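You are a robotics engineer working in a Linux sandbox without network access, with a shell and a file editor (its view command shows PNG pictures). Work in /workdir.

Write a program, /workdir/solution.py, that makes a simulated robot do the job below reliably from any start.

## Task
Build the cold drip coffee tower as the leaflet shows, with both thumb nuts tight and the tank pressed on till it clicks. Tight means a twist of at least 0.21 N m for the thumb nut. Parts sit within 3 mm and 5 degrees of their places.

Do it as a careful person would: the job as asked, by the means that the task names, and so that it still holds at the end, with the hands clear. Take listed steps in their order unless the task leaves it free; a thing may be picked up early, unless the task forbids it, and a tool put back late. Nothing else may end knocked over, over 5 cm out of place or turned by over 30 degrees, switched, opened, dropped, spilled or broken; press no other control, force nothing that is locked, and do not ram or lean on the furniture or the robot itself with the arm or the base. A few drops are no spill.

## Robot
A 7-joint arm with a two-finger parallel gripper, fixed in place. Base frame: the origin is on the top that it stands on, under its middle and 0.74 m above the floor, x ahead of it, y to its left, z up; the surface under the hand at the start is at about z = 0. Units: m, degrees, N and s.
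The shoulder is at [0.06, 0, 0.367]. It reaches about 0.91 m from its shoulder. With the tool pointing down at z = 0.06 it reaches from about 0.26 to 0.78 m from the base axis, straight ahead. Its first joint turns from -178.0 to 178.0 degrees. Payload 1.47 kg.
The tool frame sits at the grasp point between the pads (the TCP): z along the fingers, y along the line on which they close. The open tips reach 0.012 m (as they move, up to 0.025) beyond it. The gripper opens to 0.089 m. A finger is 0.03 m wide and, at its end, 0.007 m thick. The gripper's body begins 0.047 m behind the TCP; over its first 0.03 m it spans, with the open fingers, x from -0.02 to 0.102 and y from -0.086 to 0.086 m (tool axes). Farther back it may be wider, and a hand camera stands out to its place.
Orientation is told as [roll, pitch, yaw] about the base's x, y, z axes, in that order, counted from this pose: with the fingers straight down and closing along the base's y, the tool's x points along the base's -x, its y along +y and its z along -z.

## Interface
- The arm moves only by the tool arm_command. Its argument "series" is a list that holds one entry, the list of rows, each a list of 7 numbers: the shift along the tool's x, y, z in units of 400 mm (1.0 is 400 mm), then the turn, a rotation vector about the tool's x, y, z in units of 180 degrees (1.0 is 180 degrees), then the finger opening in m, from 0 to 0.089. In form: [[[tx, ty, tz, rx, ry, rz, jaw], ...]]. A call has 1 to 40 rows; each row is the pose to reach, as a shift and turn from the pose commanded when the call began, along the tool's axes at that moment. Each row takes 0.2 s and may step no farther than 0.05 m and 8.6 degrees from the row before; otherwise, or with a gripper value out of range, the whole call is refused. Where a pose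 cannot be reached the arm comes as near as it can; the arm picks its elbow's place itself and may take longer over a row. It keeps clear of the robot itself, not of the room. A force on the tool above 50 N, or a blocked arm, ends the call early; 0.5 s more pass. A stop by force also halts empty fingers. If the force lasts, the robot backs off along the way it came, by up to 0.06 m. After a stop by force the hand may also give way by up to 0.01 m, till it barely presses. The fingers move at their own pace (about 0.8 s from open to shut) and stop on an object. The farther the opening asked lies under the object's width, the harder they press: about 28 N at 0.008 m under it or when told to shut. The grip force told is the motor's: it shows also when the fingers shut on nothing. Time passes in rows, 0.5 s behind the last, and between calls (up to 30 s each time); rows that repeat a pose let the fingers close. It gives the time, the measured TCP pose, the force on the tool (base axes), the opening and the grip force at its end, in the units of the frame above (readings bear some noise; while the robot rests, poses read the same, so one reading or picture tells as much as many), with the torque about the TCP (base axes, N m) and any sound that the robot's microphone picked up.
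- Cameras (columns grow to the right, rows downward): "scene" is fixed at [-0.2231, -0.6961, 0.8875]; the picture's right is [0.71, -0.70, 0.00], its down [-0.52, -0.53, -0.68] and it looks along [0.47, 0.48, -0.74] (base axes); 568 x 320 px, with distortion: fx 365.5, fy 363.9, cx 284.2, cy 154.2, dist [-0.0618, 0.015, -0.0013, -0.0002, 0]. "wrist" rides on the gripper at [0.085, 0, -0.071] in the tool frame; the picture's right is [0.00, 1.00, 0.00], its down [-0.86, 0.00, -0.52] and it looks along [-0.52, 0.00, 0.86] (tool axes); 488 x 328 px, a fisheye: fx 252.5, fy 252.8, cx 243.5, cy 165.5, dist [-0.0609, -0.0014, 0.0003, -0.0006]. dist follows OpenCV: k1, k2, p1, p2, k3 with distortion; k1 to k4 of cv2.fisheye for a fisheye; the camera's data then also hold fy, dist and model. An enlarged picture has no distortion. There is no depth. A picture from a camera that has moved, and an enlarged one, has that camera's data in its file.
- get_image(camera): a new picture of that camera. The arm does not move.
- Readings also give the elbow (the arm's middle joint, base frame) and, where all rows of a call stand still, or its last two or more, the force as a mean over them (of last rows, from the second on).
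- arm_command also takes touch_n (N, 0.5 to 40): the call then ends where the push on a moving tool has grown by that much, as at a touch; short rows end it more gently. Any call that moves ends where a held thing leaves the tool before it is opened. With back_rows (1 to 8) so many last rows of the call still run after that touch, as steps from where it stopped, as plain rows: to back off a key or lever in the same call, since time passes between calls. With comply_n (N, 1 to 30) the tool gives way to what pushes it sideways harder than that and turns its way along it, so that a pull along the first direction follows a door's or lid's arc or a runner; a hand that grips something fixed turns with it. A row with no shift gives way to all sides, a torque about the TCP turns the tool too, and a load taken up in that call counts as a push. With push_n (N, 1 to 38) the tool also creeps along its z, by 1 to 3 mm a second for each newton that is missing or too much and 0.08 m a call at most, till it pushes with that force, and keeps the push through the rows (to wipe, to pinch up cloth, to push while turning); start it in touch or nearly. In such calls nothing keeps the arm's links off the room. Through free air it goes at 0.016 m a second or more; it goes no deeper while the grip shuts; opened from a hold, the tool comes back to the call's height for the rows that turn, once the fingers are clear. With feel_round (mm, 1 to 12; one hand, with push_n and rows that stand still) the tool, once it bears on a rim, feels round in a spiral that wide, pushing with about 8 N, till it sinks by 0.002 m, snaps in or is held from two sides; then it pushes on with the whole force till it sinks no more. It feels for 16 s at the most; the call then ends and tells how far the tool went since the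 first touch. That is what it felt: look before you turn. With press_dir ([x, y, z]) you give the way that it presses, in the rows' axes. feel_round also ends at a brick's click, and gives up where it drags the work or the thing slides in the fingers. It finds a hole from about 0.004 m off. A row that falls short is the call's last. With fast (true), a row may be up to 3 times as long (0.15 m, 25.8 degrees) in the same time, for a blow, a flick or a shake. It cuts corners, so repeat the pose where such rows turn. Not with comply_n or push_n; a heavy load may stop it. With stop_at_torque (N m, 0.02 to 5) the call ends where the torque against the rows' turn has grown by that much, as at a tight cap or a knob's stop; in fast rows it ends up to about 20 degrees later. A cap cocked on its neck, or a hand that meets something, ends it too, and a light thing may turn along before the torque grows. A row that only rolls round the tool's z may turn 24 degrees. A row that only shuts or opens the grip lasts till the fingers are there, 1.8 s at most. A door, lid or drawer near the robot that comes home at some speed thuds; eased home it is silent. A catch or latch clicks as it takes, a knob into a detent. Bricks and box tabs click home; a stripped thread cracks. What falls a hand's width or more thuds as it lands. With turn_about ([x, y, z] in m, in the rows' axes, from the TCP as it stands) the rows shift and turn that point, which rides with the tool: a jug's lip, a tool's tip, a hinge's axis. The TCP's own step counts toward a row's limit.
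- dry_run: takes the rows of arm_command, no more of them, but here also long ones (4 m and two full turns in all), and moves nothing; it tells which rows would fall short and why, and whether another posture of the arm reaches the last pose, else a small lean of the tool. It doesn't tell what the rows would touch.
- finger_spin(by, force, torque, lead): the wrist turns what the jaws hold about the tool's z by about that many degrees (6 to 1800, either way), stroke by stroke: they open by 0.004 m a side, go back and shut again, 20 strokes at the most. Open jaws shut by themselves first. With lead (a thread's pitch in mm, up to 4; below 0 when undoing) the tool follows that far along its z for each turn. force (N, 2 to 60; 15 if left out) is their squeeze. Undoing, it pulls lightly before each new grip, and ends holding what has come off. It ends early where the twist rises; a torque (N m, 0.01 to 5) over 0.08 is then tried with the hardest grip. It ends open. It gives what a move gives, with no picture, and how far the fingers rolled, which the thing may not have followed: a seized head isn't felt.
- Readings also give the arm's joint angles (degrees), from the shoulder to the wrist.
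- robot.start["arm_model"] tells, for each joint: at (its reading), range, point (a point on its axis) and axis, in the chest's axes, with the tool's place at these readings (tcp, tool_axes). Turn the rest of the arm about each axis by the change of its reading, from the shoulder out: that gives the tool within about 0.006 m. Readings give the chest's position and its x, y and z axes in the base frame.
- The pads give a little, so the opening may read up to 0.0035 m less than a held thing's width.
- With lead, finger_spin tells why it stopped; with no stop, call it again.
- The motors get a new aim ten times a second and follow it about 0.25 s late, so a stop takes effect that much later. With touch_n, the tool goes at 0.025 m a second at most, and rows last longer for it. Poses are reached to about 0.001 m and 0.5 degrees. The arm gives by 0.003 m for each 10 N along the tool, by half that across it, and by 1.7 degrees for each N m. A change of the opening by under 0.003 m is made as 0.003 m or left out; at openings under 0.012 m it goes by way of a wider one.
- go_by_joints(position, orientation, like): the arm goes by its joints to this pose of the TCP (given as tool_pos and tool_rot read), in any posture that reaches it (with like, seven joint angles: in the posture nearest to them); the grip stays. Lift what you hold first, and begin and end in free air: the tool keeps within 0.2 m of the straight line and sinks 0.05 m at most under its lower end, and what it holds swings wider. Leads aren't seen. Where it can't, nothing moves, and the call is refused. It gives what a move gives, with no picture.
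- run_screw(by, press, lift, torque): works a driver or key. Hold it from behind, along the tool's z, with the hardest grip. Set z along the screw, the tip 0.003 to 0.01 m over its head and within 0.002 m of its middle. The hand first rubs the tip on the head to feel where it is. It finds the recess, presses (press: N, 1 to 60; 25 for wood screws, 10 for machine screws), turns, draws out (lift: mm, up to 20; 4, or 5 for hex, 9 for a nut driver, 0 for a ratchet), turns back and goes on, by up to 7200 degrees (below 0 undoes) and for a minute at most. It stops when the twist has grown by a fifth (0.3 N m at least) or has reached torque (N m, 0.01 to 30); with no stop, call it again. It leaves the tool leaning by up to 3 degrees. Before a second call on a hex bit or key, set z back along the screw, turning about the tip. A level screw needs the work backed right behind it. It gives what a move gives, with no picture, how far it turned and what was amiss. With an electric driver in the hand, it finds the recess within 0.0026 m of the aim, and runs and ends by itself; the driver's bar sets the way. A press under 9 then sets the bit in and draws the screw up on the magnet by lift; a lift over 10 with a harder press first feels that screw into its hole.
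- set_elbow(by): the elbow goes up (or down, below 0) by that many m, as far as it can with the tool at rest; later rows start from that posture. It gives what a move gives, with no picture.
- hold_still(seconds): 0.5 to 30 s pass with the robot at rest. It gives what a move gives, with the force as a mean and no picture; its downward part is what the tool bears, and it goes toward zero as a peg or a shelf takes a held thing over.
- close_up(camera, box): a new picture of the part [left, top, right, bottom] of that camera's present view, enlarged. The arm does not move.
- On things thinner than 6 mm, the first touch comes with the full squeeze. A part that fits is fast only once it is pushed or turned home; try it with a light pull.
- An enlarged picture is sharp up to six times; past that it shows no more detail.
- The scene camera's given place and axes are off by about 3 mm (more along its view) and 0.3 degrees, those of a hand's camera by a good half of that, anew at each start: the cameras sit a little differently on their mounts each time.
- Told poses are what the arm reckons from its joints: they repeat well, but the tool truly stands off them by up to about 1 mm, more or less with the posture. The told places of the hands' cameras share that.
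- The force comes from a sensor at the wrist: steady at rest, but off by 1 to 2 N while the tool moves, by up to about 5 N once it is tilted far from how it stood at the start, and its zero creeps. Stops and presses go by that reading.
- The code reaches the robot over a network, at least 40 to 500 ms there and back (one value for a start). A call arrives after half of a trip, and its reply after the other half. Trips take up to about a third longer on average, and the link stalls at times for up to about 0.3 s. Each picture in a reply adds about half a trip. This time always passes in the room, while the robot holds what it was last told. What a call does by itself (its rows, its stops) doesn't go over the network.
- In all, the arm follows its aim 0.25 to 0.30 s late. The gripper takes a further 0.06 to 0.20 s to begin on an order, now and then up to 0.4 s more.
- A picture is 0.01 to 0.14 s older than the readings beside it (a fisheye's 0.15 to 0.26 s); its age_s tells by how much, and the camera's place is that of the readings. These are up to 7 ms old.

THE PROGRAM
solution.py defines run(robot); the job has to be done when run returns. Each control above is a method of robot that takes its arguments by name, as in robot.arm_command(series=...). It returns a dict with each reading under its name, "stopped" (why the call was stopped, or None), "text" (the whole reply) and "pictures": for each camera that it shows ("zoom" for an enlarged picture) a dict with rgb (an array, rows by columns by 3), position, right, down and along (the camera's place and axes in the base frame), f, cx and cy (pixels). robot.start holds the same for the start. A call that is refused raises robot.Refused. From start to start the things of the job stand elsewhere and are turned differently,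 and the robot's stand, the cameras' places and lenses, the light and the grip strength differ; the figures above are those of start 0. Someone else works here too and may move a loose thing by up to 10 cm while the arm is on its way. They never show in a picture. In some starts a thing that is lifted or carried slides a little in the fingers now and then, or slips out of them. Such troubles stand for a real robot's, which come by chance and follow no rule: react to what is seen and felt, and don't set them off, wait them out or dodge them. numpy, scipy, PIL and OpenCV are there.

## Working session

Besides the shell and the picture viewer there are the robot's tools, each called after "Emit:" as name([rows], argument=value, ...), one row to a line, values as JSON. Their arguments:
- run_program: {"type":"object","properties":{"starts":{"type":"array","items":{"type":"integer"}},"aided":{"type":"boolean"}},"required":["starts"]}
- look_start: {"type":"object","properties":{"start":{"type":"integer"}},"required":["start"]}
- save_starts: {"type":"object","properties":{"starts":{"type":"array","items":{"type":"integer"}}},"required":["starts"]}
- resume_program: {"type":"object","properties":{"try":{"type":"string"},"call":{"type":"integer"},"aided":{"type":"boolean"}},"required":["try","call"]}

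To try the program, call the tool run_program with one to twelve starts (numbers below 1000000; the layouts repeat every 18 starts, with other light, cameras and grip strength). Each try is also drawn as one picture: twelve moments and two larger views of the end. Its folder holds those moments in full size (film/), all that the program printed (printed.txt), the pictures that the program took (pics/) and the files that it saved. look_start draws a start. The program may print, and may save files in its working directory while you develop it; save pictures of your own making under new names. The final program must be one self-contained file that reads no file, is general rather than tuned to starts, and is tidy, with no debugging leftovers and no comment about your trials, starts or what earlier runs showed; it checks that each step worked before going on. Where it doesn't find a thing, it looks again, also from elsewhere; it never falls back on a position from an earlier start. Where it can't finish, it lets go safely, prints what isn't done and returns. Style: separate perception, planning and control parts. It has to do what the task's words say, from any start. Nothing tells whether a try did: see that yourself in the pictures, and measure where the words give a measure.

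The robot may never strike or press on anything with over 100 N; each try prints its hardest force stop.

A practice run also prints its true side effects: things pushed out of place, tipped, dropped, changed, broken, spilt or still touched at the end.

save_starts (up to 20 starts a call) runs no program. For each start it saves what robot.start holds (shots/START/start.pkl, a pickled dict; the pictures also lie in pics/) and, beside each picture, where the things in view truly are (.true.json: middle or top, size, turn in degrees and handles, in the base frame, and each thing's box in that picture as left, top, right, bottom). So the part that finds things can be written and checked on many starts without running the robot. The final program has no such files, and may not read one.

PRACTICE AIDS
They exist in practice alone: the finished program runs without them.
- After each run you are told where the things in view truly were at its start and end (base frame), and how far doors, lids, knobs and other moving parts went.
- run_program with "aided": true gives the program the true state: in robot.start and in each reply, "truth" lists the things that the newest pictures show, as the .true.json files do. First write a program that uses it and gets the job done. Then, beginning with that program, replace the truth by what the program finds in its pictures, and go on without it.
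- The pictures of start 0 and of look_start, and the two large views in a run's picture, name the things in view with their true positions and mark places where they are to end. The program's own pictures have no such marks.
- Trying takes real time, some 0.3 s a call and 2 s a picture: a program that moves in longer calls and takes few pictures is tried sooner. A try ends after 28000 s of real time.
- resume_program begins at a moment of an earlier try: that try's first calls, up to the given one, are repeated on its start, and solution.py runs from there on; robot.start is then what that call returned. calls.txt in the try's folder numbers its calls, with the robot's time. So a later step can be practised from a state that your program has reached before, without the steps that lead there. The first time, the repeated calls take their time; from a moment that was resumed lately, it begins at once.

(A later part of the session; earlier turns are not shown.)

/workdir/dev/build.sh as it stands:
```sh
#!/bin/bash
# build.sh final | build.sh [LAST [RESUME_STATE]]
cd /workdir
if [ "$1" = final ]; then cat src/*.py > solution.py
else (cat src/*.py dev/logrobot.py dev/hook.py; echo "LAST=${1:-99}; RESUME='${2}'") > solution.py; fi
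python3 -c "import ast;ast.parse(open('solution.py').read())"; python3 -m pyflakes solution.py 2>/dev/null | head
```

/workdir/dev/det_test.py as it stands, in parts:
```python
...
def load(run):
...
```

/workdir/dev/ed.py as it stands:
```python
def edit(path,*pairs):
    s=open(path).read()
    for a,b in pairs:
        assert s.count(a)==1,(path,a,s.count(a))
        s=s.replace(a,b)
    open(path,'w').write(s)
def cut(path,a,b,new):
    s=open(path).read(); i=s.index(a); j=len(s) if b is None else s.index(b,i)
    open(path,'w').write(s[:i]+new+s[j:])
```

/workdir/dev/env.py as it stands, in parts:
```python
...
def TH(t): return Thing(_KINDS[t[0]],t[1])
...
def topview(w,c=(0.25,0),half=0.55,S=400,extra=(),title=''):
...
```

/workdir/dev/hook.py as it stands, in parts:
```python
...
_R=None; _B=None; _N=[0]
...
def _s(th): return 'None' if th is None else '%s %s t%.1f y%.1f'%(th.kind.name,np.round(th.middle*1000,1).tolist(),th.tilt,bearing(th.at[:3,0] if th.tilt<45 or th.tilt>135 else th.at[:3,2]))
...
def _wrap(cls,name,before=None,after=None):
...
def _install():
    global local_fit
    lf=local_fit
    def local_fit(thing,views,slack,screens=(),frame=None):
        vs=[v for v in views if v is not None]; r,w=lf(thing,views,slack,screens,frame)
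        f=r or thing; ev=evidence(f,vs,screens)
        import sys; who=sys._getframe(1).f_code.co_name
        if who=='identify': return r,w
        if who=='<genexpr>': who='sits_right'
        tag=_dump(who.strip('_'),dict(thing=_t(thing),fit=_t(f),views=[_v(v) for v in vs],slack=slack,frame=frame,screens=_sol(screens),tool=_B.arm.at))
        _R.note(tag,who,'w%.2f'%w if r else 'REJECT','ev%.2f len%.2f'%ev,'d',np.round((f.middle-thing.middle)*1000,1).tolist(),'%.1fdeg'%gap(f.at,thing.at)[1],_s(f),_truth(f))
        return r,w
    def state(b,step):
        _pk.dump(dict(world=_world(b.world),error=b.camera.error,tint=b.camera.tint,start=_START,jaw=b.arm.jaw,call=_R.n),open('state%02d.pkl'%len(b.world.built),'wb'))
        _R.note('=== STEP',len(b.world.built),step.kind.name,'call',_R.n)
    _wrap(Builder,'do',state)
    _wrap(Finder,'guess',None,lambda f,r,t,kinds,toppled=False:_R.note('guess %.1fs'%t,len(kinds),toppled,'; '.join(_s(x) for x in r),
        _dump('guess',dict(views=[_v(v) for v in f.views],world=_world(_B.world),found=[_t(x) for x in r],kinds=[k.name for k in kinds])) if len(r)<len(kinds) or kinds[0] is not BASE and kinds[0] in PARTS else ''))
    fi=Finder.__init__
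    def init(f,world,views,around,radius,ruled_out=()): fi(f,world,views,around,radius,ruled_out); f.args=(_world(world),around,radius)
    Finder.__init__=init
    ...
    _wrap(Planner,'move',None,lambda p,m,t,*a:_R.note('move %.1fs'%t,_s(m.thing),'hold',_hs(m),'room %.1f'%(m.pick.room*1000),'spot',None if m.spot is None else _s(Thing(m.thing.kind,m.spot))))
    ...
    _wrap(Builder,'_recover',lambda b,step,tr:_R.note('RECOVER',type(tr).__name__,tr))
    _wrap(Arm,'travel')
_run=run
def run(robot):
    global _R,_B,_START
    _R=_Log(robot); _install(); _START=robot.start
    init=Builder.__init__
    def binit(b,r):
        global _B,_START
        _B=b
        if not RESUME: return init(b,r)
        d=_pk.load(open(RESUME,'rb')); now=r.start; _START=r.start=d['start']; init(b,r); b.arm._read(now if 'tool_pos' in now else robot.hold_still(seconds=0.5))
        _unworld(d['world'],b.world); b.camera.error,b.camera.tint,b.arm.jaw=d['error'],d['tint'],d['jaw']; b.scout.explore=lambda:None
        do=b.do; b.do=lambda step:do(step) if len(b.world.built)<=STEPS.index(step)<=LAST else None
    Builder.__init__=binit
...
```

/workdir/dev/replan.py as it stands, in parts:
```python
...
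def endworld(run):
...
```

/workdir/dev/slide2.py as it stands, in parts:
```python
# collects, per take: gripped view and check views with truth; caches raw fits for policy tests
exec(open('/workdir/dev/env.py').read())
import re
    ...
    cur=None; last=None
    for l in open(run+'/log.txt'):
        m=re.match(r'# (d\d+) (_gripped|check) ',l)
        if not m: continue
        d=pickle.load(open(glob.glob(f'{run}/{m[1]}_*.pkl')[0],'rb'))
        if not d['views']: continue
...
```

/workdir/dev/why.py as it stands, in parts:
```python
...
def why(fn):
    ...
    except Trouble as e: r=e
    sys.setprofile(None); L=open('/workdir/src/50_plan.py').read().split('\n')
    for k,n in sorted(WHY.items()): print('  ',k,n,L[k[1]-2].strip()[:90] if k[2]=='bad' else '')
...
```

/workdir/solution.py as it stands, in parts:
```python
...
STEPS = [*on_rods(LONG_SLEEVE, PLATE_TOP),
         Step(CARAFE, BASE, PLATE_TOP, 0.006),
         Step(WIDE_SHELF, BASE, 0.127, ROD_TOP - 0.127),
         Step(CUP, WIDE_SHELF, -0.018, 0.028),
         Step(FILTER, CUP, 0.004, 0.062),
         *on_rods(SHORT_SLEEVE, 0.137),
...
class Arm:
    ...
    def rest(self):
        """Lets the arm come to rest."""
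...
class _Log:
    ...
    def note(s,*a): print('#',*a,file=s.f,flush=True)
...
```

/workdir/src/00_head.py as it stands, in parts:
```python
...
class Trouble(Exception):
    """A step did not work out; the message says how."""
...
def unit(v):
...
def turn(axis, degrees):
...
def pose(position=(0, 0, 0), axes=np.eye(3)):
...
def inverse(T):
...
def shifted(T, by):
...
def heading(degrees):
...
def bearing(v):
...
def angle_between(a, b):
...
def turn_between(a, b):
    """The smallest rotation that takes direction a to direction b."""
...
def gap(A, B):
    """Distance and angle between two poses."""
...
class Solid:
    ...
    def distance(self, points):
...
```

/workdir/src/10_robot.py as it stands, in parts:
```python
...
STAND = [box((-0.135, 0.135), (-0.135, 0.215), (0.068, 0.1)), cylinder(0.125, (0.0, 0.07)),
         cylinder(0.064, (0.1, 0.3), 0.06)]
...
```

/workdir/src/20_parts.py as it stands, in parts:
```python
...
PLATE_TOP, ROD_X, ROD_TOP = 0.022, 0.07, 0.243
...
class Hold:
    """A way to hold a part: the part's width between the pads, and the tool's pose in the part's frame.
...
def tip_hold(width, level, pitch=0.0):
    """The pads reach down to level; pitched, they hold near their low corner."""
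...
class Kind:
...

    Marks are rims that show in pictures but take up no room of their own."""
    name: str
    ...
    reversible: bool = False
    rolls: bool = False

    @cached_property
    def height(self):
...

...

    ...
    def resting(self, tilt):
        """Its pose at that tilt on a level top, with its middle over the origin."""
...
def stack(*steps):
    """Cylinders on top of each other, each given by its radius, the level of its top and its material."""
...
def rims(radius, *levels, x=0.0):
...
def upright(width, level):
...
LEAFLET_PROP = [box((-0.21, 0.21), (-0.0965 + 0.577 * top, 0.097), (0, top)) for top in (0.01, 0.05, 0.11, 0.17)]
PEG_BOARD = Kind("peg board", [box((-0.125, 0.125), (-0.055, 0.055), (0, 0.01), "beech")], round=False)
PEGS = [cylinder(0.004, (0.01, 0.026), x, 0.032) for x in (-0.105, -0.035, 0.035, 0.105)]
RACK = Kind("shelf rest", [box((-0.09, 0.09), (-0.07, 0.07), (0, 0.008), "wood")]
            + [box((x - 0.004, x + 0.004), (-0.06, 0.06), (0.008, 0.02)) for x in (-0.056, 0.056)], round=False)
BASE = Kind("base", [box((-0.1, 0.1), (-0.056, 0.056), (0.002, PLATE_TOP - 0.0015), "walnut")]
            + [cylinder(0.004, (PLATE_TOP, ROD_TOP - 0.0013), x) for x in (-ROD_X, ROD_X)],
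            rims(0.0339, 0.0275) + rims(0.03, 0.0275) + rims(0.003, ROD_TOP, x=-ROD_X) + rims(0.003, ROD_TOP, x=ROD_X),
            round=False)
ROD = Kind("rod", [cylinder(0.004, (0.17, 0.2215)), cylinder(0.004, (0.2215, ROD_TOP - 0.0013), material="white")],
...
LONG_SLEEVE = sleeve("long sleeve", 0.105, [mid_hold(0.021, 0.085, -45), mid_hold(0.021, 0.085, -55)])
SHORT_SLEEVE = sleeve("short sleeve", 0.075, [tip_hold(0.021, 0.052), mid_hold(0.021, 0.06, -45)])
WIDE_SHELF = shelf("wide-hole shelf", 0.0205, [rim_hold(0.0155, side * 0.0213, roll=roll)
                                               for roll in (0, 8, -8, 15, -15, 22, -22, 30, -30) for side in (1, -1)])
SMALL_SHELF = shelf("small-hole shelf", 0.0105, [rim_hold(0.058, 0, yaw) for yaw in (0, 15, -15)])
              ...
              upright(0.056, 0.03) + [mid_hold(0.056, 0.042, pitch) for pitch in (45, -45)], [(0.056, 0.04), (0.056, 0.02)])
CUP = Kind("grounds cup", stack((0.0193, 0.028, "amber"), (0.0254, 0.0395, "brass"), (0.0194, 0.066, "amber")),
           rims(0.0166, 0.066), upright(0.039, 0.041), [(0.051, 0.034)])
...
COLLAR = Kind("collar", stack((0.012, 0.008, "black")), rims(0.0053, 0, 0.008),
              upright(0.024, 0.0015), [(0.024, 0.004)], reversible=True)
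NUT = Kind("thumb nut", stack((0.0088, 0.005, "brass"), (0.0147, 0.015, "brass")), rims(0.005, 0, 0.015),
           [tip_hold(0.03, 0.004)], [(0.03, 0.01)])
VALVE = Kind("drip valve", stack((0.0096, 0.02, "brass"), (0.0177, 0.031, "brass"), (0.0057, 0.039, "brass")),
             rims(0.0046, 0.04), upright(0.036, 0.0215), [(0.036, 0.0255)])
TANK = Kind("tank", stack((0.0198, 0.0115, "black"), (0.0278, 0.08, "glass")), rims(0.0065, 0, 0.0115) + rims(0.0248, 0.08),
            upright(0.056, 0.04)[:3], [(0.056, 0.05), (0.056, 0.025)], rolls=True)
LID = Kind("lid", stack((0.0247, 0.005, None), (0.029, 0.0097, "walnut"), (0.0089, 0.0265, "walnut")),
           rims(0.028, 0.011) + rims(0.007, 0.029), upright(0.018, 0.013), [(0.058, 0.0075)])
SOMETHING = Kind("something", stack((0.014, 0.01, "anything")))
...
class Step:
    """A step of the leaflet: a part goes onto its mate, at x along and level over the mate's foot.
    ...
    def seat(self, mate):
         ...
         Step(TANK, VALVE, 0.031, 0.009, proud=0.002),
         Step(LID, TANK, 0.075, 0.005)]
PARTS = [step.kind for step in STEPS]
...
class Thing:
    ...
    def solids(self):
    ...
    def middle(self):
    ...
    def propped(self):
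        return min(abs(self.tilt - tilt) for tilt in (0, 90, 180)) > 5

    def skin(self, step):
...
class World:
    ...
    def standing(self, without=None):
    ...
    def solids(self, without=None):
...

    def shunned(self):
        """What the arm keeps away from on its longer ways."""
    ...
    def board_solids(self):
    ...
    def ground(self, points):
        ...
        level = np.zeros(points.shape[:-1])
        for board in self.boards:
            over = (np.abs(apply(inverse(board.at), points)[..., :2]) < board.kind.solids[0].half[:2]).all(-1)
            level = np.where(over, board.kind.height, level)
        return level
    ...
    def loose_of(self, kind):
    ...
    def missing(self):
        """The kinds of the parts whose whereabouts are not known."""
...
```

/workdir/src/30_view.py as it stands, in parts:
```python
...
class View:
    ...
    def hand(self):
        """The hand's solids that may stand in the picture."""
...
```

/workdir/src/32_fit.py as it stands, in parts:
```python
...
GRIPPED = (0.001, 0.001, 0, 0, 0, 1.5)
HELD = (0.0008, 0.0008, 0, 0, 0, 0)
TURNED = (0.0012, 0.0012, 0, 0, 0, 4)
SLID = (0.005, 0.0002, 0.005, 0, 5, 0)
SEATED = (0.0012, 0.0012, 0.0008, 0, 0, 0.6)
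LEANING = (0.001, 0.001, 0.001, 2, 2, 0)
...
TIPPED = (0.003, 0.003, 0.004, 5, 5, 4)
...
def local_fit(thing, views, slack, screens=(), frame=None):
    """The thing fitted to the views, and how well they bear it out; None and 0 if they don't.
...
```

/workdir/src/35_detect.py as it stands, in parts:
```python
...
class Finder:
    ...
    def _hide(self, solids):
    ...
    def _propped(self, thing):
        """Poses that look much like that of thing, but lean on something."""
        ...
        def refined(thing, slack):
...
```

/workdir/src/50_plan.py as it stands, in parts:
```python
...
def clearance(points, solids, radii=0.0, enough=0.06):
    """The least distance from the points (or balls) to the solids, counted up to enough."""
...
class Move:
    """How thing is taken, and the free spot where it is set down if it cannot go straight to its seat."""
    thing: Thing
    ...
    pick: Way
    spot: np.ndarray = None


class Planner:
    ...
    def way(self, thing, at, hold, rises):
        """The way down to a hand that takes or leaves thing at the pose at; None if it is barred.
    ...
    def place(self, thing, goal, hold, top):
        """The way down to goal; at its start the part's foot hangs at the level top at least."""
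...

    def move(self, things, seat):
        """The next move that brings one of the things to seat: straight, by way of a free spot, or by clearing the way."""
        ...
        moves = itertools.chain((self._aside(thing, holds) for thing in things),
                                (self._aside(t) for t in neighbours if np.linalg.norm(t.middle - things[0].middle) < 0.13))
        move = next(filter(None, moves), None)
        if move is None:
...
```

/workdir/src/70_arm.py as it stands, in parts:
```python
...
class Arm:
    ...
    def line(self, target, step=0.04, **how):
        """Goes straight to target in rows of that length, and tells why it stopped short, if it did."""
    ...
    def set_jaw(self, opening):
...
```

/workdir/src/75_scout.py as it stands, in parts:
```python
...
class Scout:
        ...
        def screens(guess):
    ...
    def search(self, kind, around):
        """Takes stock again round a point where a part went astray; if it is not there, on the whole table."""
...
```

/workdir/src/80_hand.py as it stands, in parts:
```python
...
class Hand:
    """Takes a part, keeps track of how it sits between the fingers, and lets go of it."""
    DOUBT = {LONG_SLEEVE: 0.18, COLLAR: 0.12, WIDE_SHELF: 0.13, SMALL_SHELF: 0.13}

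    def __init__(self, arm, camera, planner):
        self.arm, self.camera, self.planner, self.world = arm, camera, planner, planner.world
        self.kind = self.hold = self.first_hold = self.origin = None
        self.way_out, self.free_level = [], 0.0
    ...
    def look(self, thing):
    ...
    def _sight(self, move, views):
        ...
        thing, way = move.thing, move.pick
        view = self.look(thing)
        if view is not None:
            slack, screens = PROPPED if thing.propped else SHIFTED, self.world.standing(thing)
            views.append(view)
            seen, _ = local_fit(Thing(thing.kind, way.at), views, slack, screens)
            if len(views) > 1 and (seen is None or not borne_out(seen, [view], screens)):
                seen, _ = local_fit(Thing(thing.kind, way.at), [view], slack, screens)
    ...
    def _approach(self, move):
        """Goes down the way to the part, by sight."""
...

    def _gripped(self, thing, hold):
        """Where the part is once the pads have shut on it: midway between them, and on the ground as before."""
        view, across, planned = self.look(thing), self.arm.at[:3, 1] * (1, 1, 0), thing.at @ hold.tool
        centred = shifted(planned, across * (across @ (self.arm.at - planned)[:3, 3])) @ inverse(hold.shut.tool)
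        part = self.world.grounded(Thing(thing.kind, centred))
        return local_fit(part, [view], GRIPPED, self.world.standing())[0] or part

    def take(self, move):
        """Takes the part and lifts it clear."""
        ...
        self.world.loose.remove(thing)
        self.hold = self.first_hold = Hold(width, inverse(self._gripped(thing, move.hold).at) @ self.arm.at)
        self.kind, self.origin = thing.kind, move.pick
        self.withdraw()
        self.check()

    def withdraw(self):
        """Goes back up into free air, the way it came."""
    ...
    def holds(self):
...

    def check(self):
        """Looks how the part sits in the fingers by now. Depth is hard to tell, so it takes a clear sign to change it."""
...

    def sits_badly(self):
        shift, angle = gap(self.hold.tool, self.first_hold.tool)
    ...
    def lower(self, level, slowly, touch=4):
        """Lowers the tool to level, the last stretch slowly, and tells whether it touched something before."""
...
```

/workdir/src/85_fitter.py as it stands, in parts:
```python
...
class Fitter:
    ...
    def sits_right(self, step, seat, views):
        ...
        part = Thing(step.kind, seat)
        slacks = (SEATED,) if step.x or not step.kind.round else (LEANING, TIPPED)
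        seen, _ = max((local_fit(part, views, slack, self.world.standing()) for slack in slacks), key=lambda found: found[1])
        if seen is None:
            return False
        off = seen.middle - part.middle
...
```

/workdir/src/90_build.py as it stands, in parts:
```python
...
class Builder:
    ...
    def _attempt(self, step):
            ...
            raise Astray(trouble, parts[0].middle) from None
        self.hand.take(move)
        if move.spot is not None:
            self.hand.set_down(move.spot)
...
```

```bash
cd /workdir; cat > /tmp/t4.py <<'E'
exec(open('/workdir/dev/env.py').read())
import re,collections
D=collections.defaultdict(list)
for r in (94,95,96,98,99,100,102,104,107,101,106,92):
    run=f'/workdir/runs/021_start{r}'; n=0
    for l in open(run+'/log.txt'):
        m=re.match(r'# (d\d+) (check|_sight_seat|_sight|_gripped|sits_right) .*deg ([a-z -]+) (\[.*?\]) t.* TRUE (.*)',l)
        if not m: continue
        T=[t for t in eval(m[5]) if all(x in t[0] for x in m[3].replace('-',' ').split())]
        if not T: continue
        d=pickle.load(open(glob.glob(f'{run}/{m[1]}_*.pkl')[0],'rb'))
        if d['slack'] in (SLID,TIPPED): continue
        x=unit(np.cross(d['tool'][:3,1],-Z)); R=np.array([x,np.cross(Z,x),Z])
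        who=m[2]
        if who=='check': who+='_tower' if d['tool'][2,3]>0.24 else '_low'
        D[m[3],who].append(np.r_[R@(np.array(eval(m[4]))-np.array(T[0][1])*1e3),R@(TH(d['thing']).middle-np.array(T[0][1]))*1e3,np.degrees(np.arcsin(d['tool'][2,0]))])
for k in sorted(D):
    if k[0] in('drip valve','lid','grounds cup','thumb nut','short sleeve'):
        a=np.array(D[k]); print('%-13s %-12s n%2d fit'%(*k,len(a)),np.round(np.median(a,0)[:3],1),'prior',np.round(np.median(a,0)[3:6],1),'sd',np.round(a.std(0)[:3],1),'pitch',np.round(np.median(a[:,6])))
E
python3 /tmp/t4.py
```

```text
drip valve    _gripped     n10 fit [ 0.8 -0.1  0. ] prior [-0.1 -0.2  0. ] sd [0.5 0.4 0. ] pitch -0.0
drip valve    _sight       n21 fit [-0.2 -0.1 -0.9] prior [-0.5 -0.1 -1.1] sd [0.4 0.5 0.3] pitch -0.0
drip valve    _sight_seat  n 9 fit [ 0.3 -0.3 -0.5] prior [ 0.2 -0.1 -0.7] sd [0.4 0.4 0.4] pitch 0.0
drip valve    check_low    n 9 fit [ 0.7 -0.1 -0.2] prior [ 0.6 -0.  -0.2] sd [0.5 0.4 0.3] pitch -0.0
drip valve    check_tower  n 9 fit [-1.4 -0.1 -1.2] prior [-1.4 -0.2 -1.1] sd [0.6 0.4 1.2] pitch 1.0
drip valve    sits_right   n18 fit [ 0.2 -0.1 -0.8] prior [-0.9 -0.2 -0.7] sd [0.7 0.4 0.5] pitch 1.0
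grounds cup   _gripped     n12 fit [ 0.1 -0.1  0. ] prior [-0.4 -0.2  0. ] sd [0.5 0.3 0. ] pitch -0.0
grounds cup   _sight       n25 fit [-0.2 -0.1 -0.9] prior [-0.5 -0.3 -0.9] sd [0.4 0.4 0.5] pitch -0.0
grounds cup   _sight_seat  n12 fit [-0.5 -0.3 -0.9] prior [-0.4 -0.3 -0.7] sd [0.5 0.5 0.6] pitch -0.0
grounds cup   check_low    n12 fit [-0.1  0.1  0. ] prior [ 0.  -0.   0.1] sd [0.4 0.4 0.4] pitch -0.0
grounds cup   check_tower  n12 fit [-0.4  0.  -0.7] prior [-0.5 -0.2 -0.7] sd [0.4 0.5 0.5] pitch 1.0
grounds cup   sits_right   n24 fit [-0.4 -0.3 -0.8] prior [-0.5 -0.3 -0.7] sd [0.5 0.6 0.3] pitch 1.0
lid           _gripped     n10 fit [-1.2  0.  -0.5] prior [-0.7 -0.1 -0.5] sd [0.8 0.6 0.5] pitch -0.0
lid           _sight       n20 fit [-0.7  0.   0. ] prior [-0.6 -0.3 -1. ] sd [0.5 0.4 0.5] pitch -0.0
lid           check_low    n 9 fit [-1.1  0.1  0.3] prior [-1.1  0.1  0.1] sd [0.7 0.4 0.4] pitch -0.0
lid           check_tower  n11 fit [-1.3 -0.   0.2] prior [-1.2  0.   0.3] sd [0.6 0.4 0.7] pitch 0.0
lid           sits_right   n22 fit [-0.9  0.   0.2] prior [-0.9  0.2  1. ] sd [0.6 2.  1.1] pitch 0.0
short sleeve  _gripped     n24 fit [ 0.1 -0.1 -0.5] prior [-0.5 -0.2 -0.5] sd [0.5 0.4 0.2] pitch -0.0
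short sleeve  _sight       n48 fit [-0.5 -0.2 -1.2] prior [-0.4 -0.  -0.9] sd [0.5 0.6 0.6] pitch -0.0
short sleeve  check_low    n25 fit [-0.  -0.1  0. ] prior [ 0.1 -0.  -0.1] sd [0.5 0.4 0.3] pitch -0.0
short sleeve  check_tower  n22 fit [-0.1  0.3 -0.1] prior [-0.1  0.3  0. ] sd [0.4 0.5 0.6] pitch -0.0
short sleeve  sits_right   n22 fit [-0.  -0.2 -0.2] prior [-0.1 -0.1  0.7] sd [0.5 0.5 0.6] pitch -0.0
thumb nut     _gripped     n23 fit [ 0.3  0.1 -0.5] prior [-0.1 -0.1 -0.5] sd [0.4 0.4 0. ] pitch 0.0
thumb nut     _sight       n48 fit [-0.1 -0.1 -1.2] prior [-0.  -0.1 -0.9] sd [0.5 0.5 0.4] pitch 0.0
thumb nut     check_low    n26 fit [ 0.3  0.2 -0.1] prior [ 0.3  0.2 -0.1] sd [0.3 0.4 0.4] pitch 0.0
thumb nut     check_tower  n20 fit [0.2 0.1 0.1] prior [0.2 0.1 0. ] sd [0.6 0.4 0.7] pitch 0.0
thumb nut     sits_right   n20 fit [-0.2  0.  -0.4] prior [0.1 0.1 0.6] sd [0.6 0.5 0.4] pitch -0.0
```

```bash
cd /workdir; export OMP_NUM_THREADS=1 OPENBLAS_NUM_THREADS=1; python3 - <<'E'
import sys; sys.path.insert(0,'dev')
from ed import *
edit('src/20_parts.py',
('''stack((0.0247, 0.005, None), (0.029, 0.0097, "walnut"), (0.0089, 0.0265, "walnut")),
           rims(0.028, 0.011) + rims(0.007, 0.029), upright(0.018, 0.013), [(0.058, 0.0075)])''',
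'''stack((0.0247, 0.006, None), (0.029, 0.0107, "walnut"), (0.0089, 0.0275, "walnut")),
           rims(0.028, 0.012) + rims(0.007, 0.03), upright(0.018, 0.014), [(0.058, 0.0085)])'''),
('Step(LID, TANK, 0.075, 0.005)','Step(LID, TANK, 0.074, 0.006)'))
edit('src/80_hand.py',
('''    DOUBT = {LONG_SLEEVE: 0.18, COLLAR: 0.12, WIDE_SHELF: 0.13, SMALL_SHELF: 0.13}
''',''),
('self.kind = self.hold = self.first_hold = self.origin = None','self.kind = self.hold = self.first_hold = self.seeming = self.origin = None'),
('''    def _gripped(self, thing, hold):
        """Where the part is once the pads have shut on it: midway between them, and on the ground as before."""
        view, across, planned = self.look(thing), self.arm.at[:3, 1] * (1, 1, 0), thing.at @ hold.tool
''','''    def _gripped(self, thing, hold, view):
        """Where the part is once the pads have shut on it: midway between them, and on the ground as before."""
        across, planned = self.arm.at[:3, 1] * (1, 1, 0), thing.at @ hold.tool
'''),
('''        return local_fit(part, [view], GRIPPED, self.world.standing())[0] or part
''','''        from_above = view is not None and angle_between(part.middle - view.eye, -Z) < 55
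        return from_above and local_fit(part, [view], GRIPPED, self.world.standing())[0] or part
'''),
('''        self.hold = self.first_hold = Hold(width, inverse(self._gripped(thing, move.hold).at) @ self.arm.at)
        self.kind, self.origin = thing.kind, move.pick
''','''        view = self.look(thing)
        part = self._gripped(thing, move.hold, view)
        self.hold = self.first_hold = Hold(width, inverse(part.at) @ self.arm.at)
        self.seeming = inverse(self.arm.at) @ (self._fit_slid(part, view)[0] or part).at
        self.kind, self.origin = thing.kind, move.pick
'''))
cut('src/80_hand.py','    def check(self):','    def sits_badly','''    def _fit_held(self, part, view):
        if not part.kind.round:
            return local_fit(part, [view], TURNED)
        return local_fit(part, [view], HELD, frame=pose(part.middle, turn_between(Z, part.middle - view.eye)))

    def _fit_slid(self, part, view):
        return local_fit(part, [view], SLID, frame=self.arm.at) if part.kind.round else local_fit(part, [view], TIPPED)

    def check(self):
        """Looks how the part sits in the fingers by now.

        Depth is hard to tell. So the part counts as slid only where that fits the picture clearly better than
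        both the place where it was gripped and the place where it seemed to be then."""
        view, part = self.look(self.part), self.part
        if not self.holds():
            raise Trouble(f"the {self.kind.name} slipped out of the fingers")
        if view is None:
            return
        (held, firm), (slid, loose) = self._fit_held(part, view), self._fit_slid(part, view)
        firm = max(firm, self._fit_held(Thing(self.kind, self.arm.at @ self.seeming), view)[1])
        seen = (slid if loose > firm + 0.11 else held) or slid or local_fit(part, [view], TIPPED)[0]
        if seen is not None and gap(seen.at, part.at)[0] > 0.0005:
            self.hold = Hold(self.hold.width, inverse(seen.at) @ self.arm.at)

''')
edit('src/85_fitter.py',
('''        slacks = (SEATED,) if step.x or not step.kind.round else (LEANING, TIPPED)
        seen, _ = max((local_fit(part, views, slack, self.world.standing()) for slack in slacks), key=lambda found: found[1])
        if seen is None:
''','''        may_tip = step.kind.round and not step.x
        seen, worth = local_fit(part, views, LEANING if may_tip else SEATED, self.world.standing())
        tipped, gain = local_fit(part, views, TIPPED, self.world.standing()) if may_tip else (None, 0.0)
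        seen = tipped if gain > worth + 0.08 else seen
        if seen is None:
'''))
E
cat > /tmp/t5.py <<'E'
exec(open('/workdir/dev/replan.py').read().split("if __name__=='__main__':\n  for run")[0])
w,p=endworld('021_start101')
print([_s(t) for t in w.loose]); t=w.loose_of(VALVE)[0]
cv2.imwrite('/workdir/dev/v.png',topview(w,c=t.middle[:2],half=0.2,S=600))
print([(np.round(s.distance(t.skin(0.004)).min(),4),np.round(s.top,3)) for s in w.fixtures])
E
python3 /tmp/t5.py; python3 dev/replan.py 021_start101
```

```text
['tank [-235.3, -332.1, 27.8] t90.0 y-24.7', 'lid [-1.4, -535.5, 15.0] t0.0 y0.0', 'drip valve [202.6, -446.7, 16.4] t68.0 y-164.9']
[(np.float64(0.0011), np.float64(0.267)), (np.float64(0.0065), np.float64(0.014)), (np.float64(0.0296), np.float64(0.054)), (np.float64(0.0642), np.float64(0.114)), (np.float64(0.0988), np.float64(0.174))]
021_start101 ['drip valve [202.6, -446.7, 16.4] t68.0 y-164.9']
   ('follow', 107, 'ok') 5 
   ('follow', 108, 'bad') 3 return start
   ('way', 180, 'bad') 239 if lowest < 0.0005:
   ('way', 190, 'bad') 36 else:
   ('way', 200, 'bad') 3 joints = self.follow(poses, others)
   ('way', 200, 'ok') 5 
the hand cannot get at the drip valve
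```

View /workdir/dev/v.png

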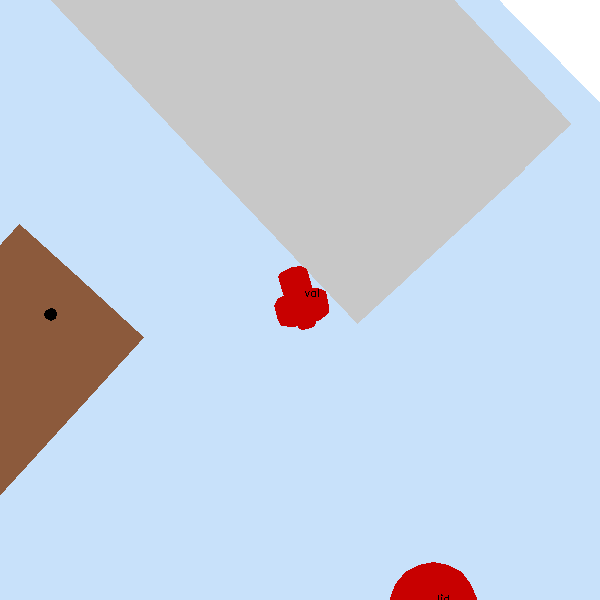

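```bash
cd /workdir; for r in runs/021_start* runs/017_start*; do echo "$r: $(grep -h RECOVER $r/log.txt | cut -c11-70 | sort | uniq -c | tr '\n' ';')"; done; grep -h -B1 -A0 "left the\|leaves\|slipped\|thud" runs/021_start*/log.txt | grep -v "^#\|^--" | grep "thud\|left" | cut -c1-60,150-420 | head -20
```

```text
runs/021_start100: 
runs/021_start101:      10 Astray the hand cannot get at the drip valve;      1 Trouble the arm was stopped: stopped in row 2: the held thin;      1 Trouble the arm was stopped: the held thing left the tool; t;      4 Trouble the collar is not held so that it can be built in;      1 Trouble the long sleeve does not go onto its seat;
runs/021_start102:       1 Trouble the stem filter has slid in the fingers;
runs/021_start104:       1 Astray the thumb nut is not where it was;      1 Trouble the arm was stopped: the held thing left the tool; t;      1 Trouble the carafe has slid in the fingers;      1 Trouble the collar is not held so that it can be built in;      1 Trouble the wide-hole shelf does not go onto its seat;
runs/021_start106:      11 Astray the hand cannot get at the short sleeve;
runs/021_start107:       1 Astray the collar is not where it was;      1 Astray the lid is not on its seat;      1 Trouble the collar is not held so that it can be built in;
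runs/021_start92:      11 Astray the hand cannot get at the short sleeve;
runs/021_start94:       1 Astray the grounds cup is not where it was;      1 Trouble the wide-hole shelf does not go onto its seat;
runs/021_start95:       1 Astray the thumb nut is not where it was;
runs/021_start96:       1 Trouble the long sleeve has slid in the fingers;
runs/021_start98: 
runs/021_start99: 
runs/017_start72: 
runs/017_start73:       1 Astray the grounds cup is not where it was;      1 Astray the lid is not on its seat;      1 Astray the lid is not where it was;      6 TowerShifted the tank is not where it was;      1 Trouble the arm was stopped: the held thing left the tool; t;
runs/017_start74:       9 Trouble the hand cannot get at the short sleeve;
runs/017_start75:       1 Astray the long sleeve is not on its seat;      1 Astray the thumb nut is not on its seat;
runs/017_start79:       1 Trouble the arm was stopped: stopped in row 3: the held thin;      1 Trouble the thumb nut does not get tight;      1 Trouble the thumb nut slipped out of the fingers;
runs/017_start83:       9 Trouble the hand cannot bring the carafe to its place;
runs/017_start85:       1 Astray the hand met something on its way to the lid;      1 Astray the lid is not on its seat;      1 Astray the thumb nut is not on its seat;      7 Trouble the lid is not to be found;
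runs/017_start87:       1 Astray the fingers did not close on the collar;      7 Trouble the hand cannot get at the collar;
runs/017_start88: 
runs/017_start89:       9 Trouble the hand cannot bring the carafe to its place;      1 Trouble the long sleeve does not go onto its seat;
460 [977] go_by_joints {'position': [0.195, -0.279, 0.349], 64, 71.67, -8.932]} 713.6 [0.2822, -0.199, 0.34] [-0.7, 0.8, 145.4] [2.0, 1.3, 0.1] [-0.1, 0.19, 0.0] 0.0091 0.1 [-29.4, -36.4, -10.9, 146.5, -6.1, 68.8, -1.5] heard: thud | stopped: the held thing left the tool; the commanded pose is now the measured one
1123 [3182] arm_command {'series': '2 rows->[-0.0, 0.0, -80.1.3] [0.13, 0.04, -0.01] 0.0243 0.0 [-79.4, 4.7, -5.3, 141.9, 0.7, 33.3, 4.9] stopped in row 2: the held thing left the tool; the commanded pose is now the measured one
714 [1530] go_by_joints {'position': [0.36, 0.299, 0.145], '1.007, 0.221]} 1183.5 [0.3615, 0.2982, 0.145] [0.5, -0.1, -135.0] [-0.3, 1.0, 0.6] [-0.17, -0.04, 0.01] 0.0121 0.1 [44.0, 10.6, 0.9, 138.4, -1.3, 31.1, 0.9] heard: thud | stopped: the held thing left the tool; the commanded pose is now the measured one
```

```bash
cd /workdir; cat src/35_detect.py
```

```text
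# ======================================================================================
# Perception: finding things by their colours
# ======================================================================================

def table_tint(views):
    """The table top's log red/green and green/blue ratios; other colours are told against them."""
    ratios = np.concatenate([-np.diff(view.levels, axis=2)[view.rgb[..., 2] > 70][::7] for view in views])
    return np.median(ratios[(ratios[:, 0] < -0.07) & (ratios[:, 1] < -0.07)], axis=0)


def materials(view, tint):
    """For each material, how much each pixel looks like it (0 to 1)."""
    levels = cv2.GaussianBlur(view.levels, (0, 0), np.clip(view.focal[0] / 800, 0.6, 1.5))
    red, yellow = np.moveaxis(-np.diff(levels, axis=2) - tint, 2, 0)
    off, green = np.hypot(red, yellow), yellow - red
    bare = levels[..., 1][(off < 0.05) & (view.rgb[..., 2] > 40)]
    light = levels[..., 1] - (max(4.7, np.percentile(bare, 60)) if bare.size > 2000 else 4.8)
    grey, lit = ramp(red, 0.38, 0.26) * ramp(yellow, 0.42, 0.3), ramp(light, -0.7, -0.4)
    brass = ramp(green, 0.28, 0.42) * ramp(yellow, 0.3, 0.5) * ramp(light, -1.9, -1.4)
    sheen = cv2.GaussianBlur(np.clip(green - 0.4 * red, -0.08, 0.08), (0, 0), np.clip(view.focal[0] / 300, 0.8, 4))
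    return {"anything": np.maximum(ramp(off, 0.07, 0.13), ramp(light, -1.3, -1.7)),
            "glass": ramp(sheen, 0.01, 0.036) * ramp(red, 0.2, 0.13) * lit,
            "white": ramp(red, 0.06, 0.11) * ramp(yellow, 0.03, 0.08) * grey * lit,
            "black": grey * ramp(light, -0.4, -0.7) * np.maximum(ramp(red, 0.01, 0.06), ramp(light, -0.9, -1.3)),
            "wood": ramp(red, 0.22, 0.35),
            "walnut": ramp(red, 0.2, 0.36) * ramp(light, -0.2, -0.5) * np.maximum(ramp(green, 0.06, -0.04), ramp(light, -1.5, -1.9)),
            "beech": ramp(red, 0.22, 0.33) * ramp(green, -0.02, 0.08) * ramp(light, -1.5, -1.1) * (1 - brass),
            "brass": brass,
            "amber": ramp(red, 0.08, 0.16) * ramp(yellow, 0.08, 0.16) * ramp(light, -1.7, -1.3)}


LAYERS, CELL = (0.003, 0.013, 0.025, 0.04, 0.055, 0.07, 0.1), 0.003


@lru_cache(maxsize=None)
def templates(kind, tilt):
    """For each turn of a part at that tilt: its pose, and kernels that weigh a material inside against outside."""
    found = []
    period = 360 if kind.round and not kind.reversible else 180
    for yaw in [0] if kind.round and tilt % 180 == 0 else range(0, period, 20 if kind.round else 10):
        thing = Thing(kind, pose(axes=turn(Z, yaw)) @ kind.resting(tilt))
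        solids = [s.grown(0, 0.003) for s in thing.solids if s.material]
        half = CELL * (4.5 + np.abs(thing.skin(0.05)[:, :2]).max() // CELL)
        grid = ground_grid((-half, -half), (half, half), CELL) + (CELL / 2, CELL / 2, 0)
        kernels = {}
        for level, material in itertools.product(LAYERS, sorted({s.material for s in solids})):
            inside = np.min([s.distance(grid + Z * level) for s in solids if s.material == material], axis=0) < 0
            outside = np.abs(ndimage.distance_transform_edt(~inside) - 2.4) < 1.05
            if inside.sum() > 4:
                kernels[material, level] = np.float32(inside / inside.sum() - 0.7 * outside / outside.sum())
        found.append((thing.at, kernels))
    return found


class Finder:
    """Finds things within radius of a point on the table, from pictures of the wrist camera."""

    def __init__(self, world, views, around, radius, ruled_out=()):
        self.views = [copy(view) for view in views]
        corners = world.table.skin(2.0)
        self.grid = ground_grid(np.maximum(around - radius - 0.1, corners.min(0)),
                                np.minimum(around + radius + 0.1, corners.max(0)), CELL).astype(float)
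        self.region = np.linalg.norm((self.grid - around)[..., :2], axis=2) < radius
        self.region &= world.table.grown(-0.01, 1).distance(self.grid) < 0
        for spot in ruled_out:
            self.region &= np.linalg.norm((self.grid - spot)[..., :2], axis=2) > 0.02
        self.grid[..., 2] = world.ground(self.grid)
        self.layers, self.screens = {}, []
        for view in self.views:
            view.free = view.open_pixels()
        self._hide(STAND + world.standing())

    def _hide(self, solids):
        self.screens += solids
        for view in self.views:
            view.paint(view.free, [s.grown(0.001, 0.001) for s in solids], 0)

    def _layer(self, material, level):
        """How much the views, taken together, show that material at that level over the ground."""
        if level not in self.layers:
            points, total = self.grid + Z * level, 0
            for view in self.views:
                weights = 1 / ((points - view.eye) ** 2).sum(-1).astype(np.float32) ** 2
                pixels = view.project(points).astype(np.float32)
                images = [image * view.free for image in view.materials.values()] + [view.free]
                total += np.array([cv2.remap(image, pixels, None, cv2.INTER_LINEAR) for image in images]) * weights
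            self.layers[level] = dict(zip(self.views[0].materials, total[:-1] / (total[-1] + 0.5)))
        return self.layers[level][material]

    def _unclaimed(self, thing):
        return min(s.distance(thing.middle) for s in self.screens) > 0.006

    def _seeds(self, kind, tilt, count):
        """The most likely poses of a part of that kind at that tilt, roughly."""
        turns = templates(kind, tilt)
        scores = np.array([np.mean([cv2.filter2D(self._layer(*key), -1, kernel, borderType=cv2.BORDER_CONSTANT)
                                    for key, kernel in kernels.items()], axis=0) for _, kernels in turns])
        best = scores.max(0) * self.region
        cells = np.argwhere((best == ndimage.maximum_filter(best, 9)) & (best > 0.08))
        seeds = (Thing(kind, shifted(turns[scores[:, i, j].argmax()][0], self.grid[i, j]))
                 for i, j in sorted(cells, key=lambda cell: -best[tuple(cell)]))
        return list(itertools.islice(filter(self._unclaimed, seeds), count))

    def views_of(self, thing, count=4):
        """The nearest views that show thing."""
        points = thing.skin(0.03)
        shown = [view for view in self.views if view.inside(points).mean() > 0.3]
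        return sorted(shown, key=lambda view: np.linalg.norm(view.eye - thing.middle))[:count]

    def _candidates(self, kind, tilts, count):
        """Seeds moved to where their colours end at their outlines, each with how well they do."""
        slack = (0.005, 0.005, 0.0003, 0, 0, 8)
        found = [fit(seed, self.views_of(seed), slack, (0.012, 0.005), colour_response, self.screens)
                 for tilt in tilts for seed in self._seeds(kind, tilt, count)]
        return [(thing, score) for thing, score in found if score > 0.2]

    def _gain(self, thing):
        """The area in square cm that the thing would explain, less the area that speaks against it."""
        solids, gains = [s for s in thing.solids if s.material], []
        for view in self.views_of(thing):
            cover = np.zeros(view.rgb.shape[:2], np.float32)
            view.paint(cover, solids, 1)
            like = np.max([view.materials[s.material] for s in solids], axis=0)
            pixel = 100 * np.linalg.norm(view.eye - thing.middle) / view.focal[0]
            gains.append(((like - 0.4) * cover * view.free).sum() * pixel ** 2)
        return np.mean(gains) if gains else 0.0

    def _choose(self, kinds, pool, worth):
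        """Takes the worthiest things from the pool, one for each of the kinds at most."""
        kinds, chosen = list(kinds), []
        while True:
            pool = [entry for entry in pool if entry[0].kind in kinds and self._unclaimed(entry[0])]
            worths = [worth(*entry) for entry in pool]
            if max(worths, default=0) <= 0:
                return chosen
            chosen.append(pool.pop(int(np.argmax(worths)))[0])
            kinds.remove(chosen[-1].kind)
            self._hide(chosen[-1].solids)

    def guess(self, kinds, toppled=False):
        """Where things of these kinds seem to be, by their colours.

        Unless they may have toppled, only parts that roll are looked for on their sides."""
        pool = []
        for kind in dict.fromkeys(kinds if self.views else []):
            tilts = kind.stances if toppled else [0, 90] if kind.rolls else [0]
            pool += self._candidates(kind, tilts, 3 + 2 * kinds.count(kind))
        return self._choose(kinds, pool, lambda thing, score: self._gain(thing) * score ** 2
                            * (1.3 if thing.tilt < 5 else 1) - 0.03)

    def _propped(self, thing):
        """Poses that look much like that of thing, but lean on something."""
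        sight = thing.middle - self.views[0].eye
        for tilt, yaw in itertools.product((18, 45), range(0, 360, 45)):
            seed = Thing(thing.kind, pose(axes=turn(Z, yaw)) @ thing.kind.resting(tilt))
            middle = thing.middle + sight * (seed.middle[2] - thing.middle[2]) / sight[2]
            yield Thing(thing.kind, shifted(seed.at, middle - seed.middle))

    def identify(self, kinds, guess):
        """The things of these kinds whose edges the views, being enlarged pictures of the guess, bear out."""
        def refined(thing, slack):
            thing = fit(thing, self.views, slack, (0.004, 0.0015), screens=self.screens)[0]
            return thing, evidence(thing, self.views, self.screens)[0]

        def worth(thing, _):
            share, length = evidence(thing, self.views, self.screens)
            if min(share, share + 0.5 * colour_share(thing, self.views, self.screens) - 0.35) < convincing(thing.kind):
                return 0
            return (share - 0.4) * length * (1.1 if thing.tilt < 5 else 1) - 0.035

        seen, _ = local_fit(guess, self.views, SHIFTED, self.screens)
        pool = [(seen, 0)] if seen else []
        for kind in dict.fromkeys(kinds):
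            matches = self._candidates(kind, kind.stances, 2)
            pool += [refined(thing, (0.002, 0.002, 0.0005, 0, 0, 3)) for thing, score in matches if score > 0.28]
            likeliest, score = max(matches, key=lambda match: match[1], default=(None, 0))
            if score > 0.6 and kind.round and kind.height < 0.03 and not any(share > 0.88 for _, share in pool):
                pool += [refined(seed, (0.003, 0.003, 0.001, 8, 8, 8)) for seed in self._propped(likeliest)]
        return self._choose(kinds, pool, worth)
```

```bash
cd /workdir; export OMP_NUM_THREADS=1 OPENBLAS_NUM_THREADS=1; python3 - <<'E'
import sys; sys.path.insert(0,'dev')
from ed import *
edit('src/20_parts.py',
('''    Marks are rims that show in pictures but take up no room of their own."""''',
 '''    Marks are rims that show in pictures but take up no room of their own. Deck is the level at which it carries parts."""'''),
('''    rolls: bool = False
''','''    rolls: bool = False
    deck: float = 0.0
'''),
('''(0, 0.01), "beech")], round=False)''','''(0, 0.01), "beech")], round=False, deck=0.01)'''),
('''for x in (-0.056, 0.056)], round=False)''','''for x in (-0.056, 0.056)], round=False, deck=0.02)'''),
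('''rims(0.003, ROD_TOP, x=ROD_X),
            round=False)''','''rims(0.003, ROD_TOP, x=ROD_X),
            round=False, deck=PLATE_TOP)'''),
('''        for board in self.boards:
            over =''','''        for board in filter(None, self.boards + [self.base]):
            over ='''),
('np.where(over, board.kind.height, level)','np.where(over, board.kind.deck, level)'),
('for tilt in (0, 90, 180)) > 5','for tilt in (0, 90, 180)) > 2.5'),
('''    def shunned(self):''','''    def screens(self):
        """What hides missing parts in pictures. The base's plate does so only for those of its own wood."""
        if self.base is None or any(s.material == "walnut" for kind in self.missing() for s in kind.solids):
            return STAND + self.standing()
        return STAND + self.standing(without=self.base) + self.base.solids[1:]

    def shunned(self):'''))
edit('src/35_detect.py',
('self._hide(STAND + world.standing())','self._hide(world.screens())'),
('''        sight = thing.middle - self.views[0].eye
        for tilt, yaw in itertools.product((18, 45), range(0, 360, 45)):
            seed = Thing(thing.kind, pose(axes=turn(Z, yaw)) @ thing.kind.resting(tilt))
            middle = thing.middle + sight * (seed.middle[2] - thing.middle[2]) / sight[2]
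            yield Thing(thing.kind, shifted(seed.at, middle - seed.middle))
''','''        kind, sight = thing.kind, thing.middle - self.views[0].eye
        if kind.round:
            leans = [pose(axes=turn(Z, yaw)) @ kind.resting(tilt) for tilt in (18, 45) for yaw in range(0, 360, 45)]
        else:
            leans = [pose(Z * level, thing.at[:3, :3] @ turn(Y, pitch) @ turn(X, roll))
                     for level in (0.006, 0.016) for pitch in (0, 5, -5, 10, -10) for roll in (0, 15, -15)]
        for seed in (Thing(kind, at) for at in leans):
            middle = thing.middle + sight * (seed.middle[2] - thing.middle[2]) / sight[2]
            yield Thing(kind, shifted(seed.at, middle - seed.middle))
'''),
('''            if score > 0.6 and kind.round and kind.height < 0.03 and not any(share > 0.88 for _, share in pool):
                pool += [refined(seed, (0.003, 0.003, 0.001, 8, 8, 8)) for seed in self._propped(likeliest)]
''','''            if score > (0.6 if kind.round else 0.4) and kind.height < 0.03 and not any(share > 0.88 for _, share in pool):
                slack = (0.003, 0.003, 0.001, 8, 8, 8) if kind.round else TIPPED
                pool += [refined(seed, slack) for seed in self._propped(likeliest)]
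'''))
edit('src/50_plan.py',
('''    """How thing is taken, and the free spot where it is set down if it cannot go straight to its seat."""''',
 '''    """How thing is taken. If it cannot go straight to its seat, it is set down on a spot, or only drawn along by drag."""'''),
('''    spot: np.ndarray = None
''','''    spot: np.ndarray = None
    drag: np.ndarray = None
'''),
('''    def move(self, things, seat):''','''    def _drag(self, thing):
        """A move in which the shut fingers are set on thing, and draw it out of a tight place."""
        points = thing.skin(0.004)
        peak = points[points[:, 2] > points[:, 2].max() - 0.001].mean(0)
        others = [s for s in self.world.solids(without=thing) + self.world.board_solids() + STAND
                  if s.top > points[:, 2].min() + 0.003]
        drags = sorted((heading(yaw) * 0.045 for yaw in range(0, 360, 30)),
                       key=lambda drag: -sum(clearance(points + drag * share, others) for share in (0.3, 1)))
        for lean, drag, spin in itertools.product((0, -25, 25, -45, 45), drags[:2], (0, 180, 90, -90)):
            tool = pose(peak, turn(Z, bearing(drag) + spin)) @ tip_hold(0.0, 0.003, lean).tool
            hold = Hold(0.0, inverse(thing.at) @ tool)
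            away = unit(-tool[:3, 2])
            pick = self.way(thing, thing.at, hold, [away * 0.018, away * 0.04, away * 0.04 + Z * 0.08])
            if pick and self.way(thing, shifted(thing.at, drag), hold, [Z * 0.12]):
                return Move(thing, hold, pick, drag=drag)
        return None

    def move(self, things, seat):'''),
('''< 0.13))
''','''< 0.13),
                                map(self._drag, things))
'''))
edit('src/80_hand.py',
('''    def withdraw(self):''','''    def drag(self, move):
        """Draws the part along under the tips of the shut fingers."""
        self._approach(move)
        self.way_out, self.free_level = [], move.pick.poses[0][2, 3]
        self.arm.set_jaw(0.0)
        self.lower(self.arm.aim[2, 3] - 0.007, slowly=0.007, touch=3)
        self.arm.line(shifted(self.arm.aim, move.drag), 0.005, touch_n=12)
        self.withdraw()

    def withdraw(self):'''))
edit('src/90_build.py',
('''        self.hand.take(move)
        if move.spot''','''        if move.drag is not None:
            self.hand.drag(move)
            return self.scout.search(move.thing.kind, move.thing.middle + move.drag)
        self.hand.take(move)
        if move.spot'''))
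E
grep -n "height <" src/*.py; python3 dev/replan.py 021_start101
```

```text
src/20_parts.py:95:        falls_upright = self.height < 1.1 * self.radius and tilt > 60
src/20_parts.py:248:        if abs(self.tilt - 90) < 8 and kind.height < OPEN - 0.008:
src/35_detect.py:183:            if score > (0.6 if kind.round else 0.4) and kind.height < 0.03 and not any(share > 0.88 for _, share in pool):
src/50_plan.py:278:        most = 0.025 if tilt or kind.height < 2.3 * kind.radius else 0.004
021_start101 ['drip valve [202.6, -446.7, 16.4] t68.0 y-164.9']
   ('follow', 108, 'ok') 7 
   ('follow', 109, 'bad') 3 return start
   ('way', 181, 'bad') 239 if lowest < 0.0005:
   ('way', 191, 'bad') 37 else:
   ('way', 201, 'bad') 3 joints = self.follow(poses, others)
   ('way', 201, 'ok') 7 
('drip valve [202.6, -446.7, 16.4] t68.0 y-164.9', 'F0/0', np.float64(0.01677729356800215), None)
```

```bash
cd /workdir; sed -i 's/kind.height < 0.03 and not any/kind.height < 0.031 and not any/' src/35_detect.py
python3 - <<'E'
import sys; sys.path.insert(0,'dev')
from ed import *
edit('dev/hook.py',
("""    _wrap(Arm,'travel')
""","""    _wrap(Arm,'travel')
    _wrap(Hand,'drag',lambda h,m:_R.note('DRAG',m.drag))
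    if DROPS:
        import zlib; rng=np.random.default_rng(zlib.crc32(repr(_START['joint angles']).encode()+_START['pictures']['wrist']['rgb'].tobytes()))
        plan={int(k):int(rng.integers(1,7)) for k in rng.choice([0,1,3,4,5,6,7,8,9,10,11,12,13,15],DROPS,replace=False)}; _R.note('DROPS',plan)
        def drop(arm,*a,**k):
            n=len(_B.world.built)
            if n in plan and _B.hand.holds() and _B.hand.kind is STEPS[n].kind and arm.at[2,3]>0.1:
                plan[n]-=1
                if plan[n]<=0:
                    del plan[n]; _R.note('FORCED DROP',_s(_B.hand.part)); j=arm.jaw; arm.set_jaw(j+0.03); arm.rest(); arm.set_jaw(j); raise Trouble('forced drop')
        _wrap(Arm,'_by_joints',None,drop); _wrap(Arm,'go',None,drop)
"""))
edit('dev/build.sh',("RESUME='${2}'","RESUME='${2}'; DROPS=${DROPS:-0}"))
E
DROPS=3 dev/build.sh; tail -1 solution.py
```

```text
LAST=99; RESUME=''; DROPS=3
```

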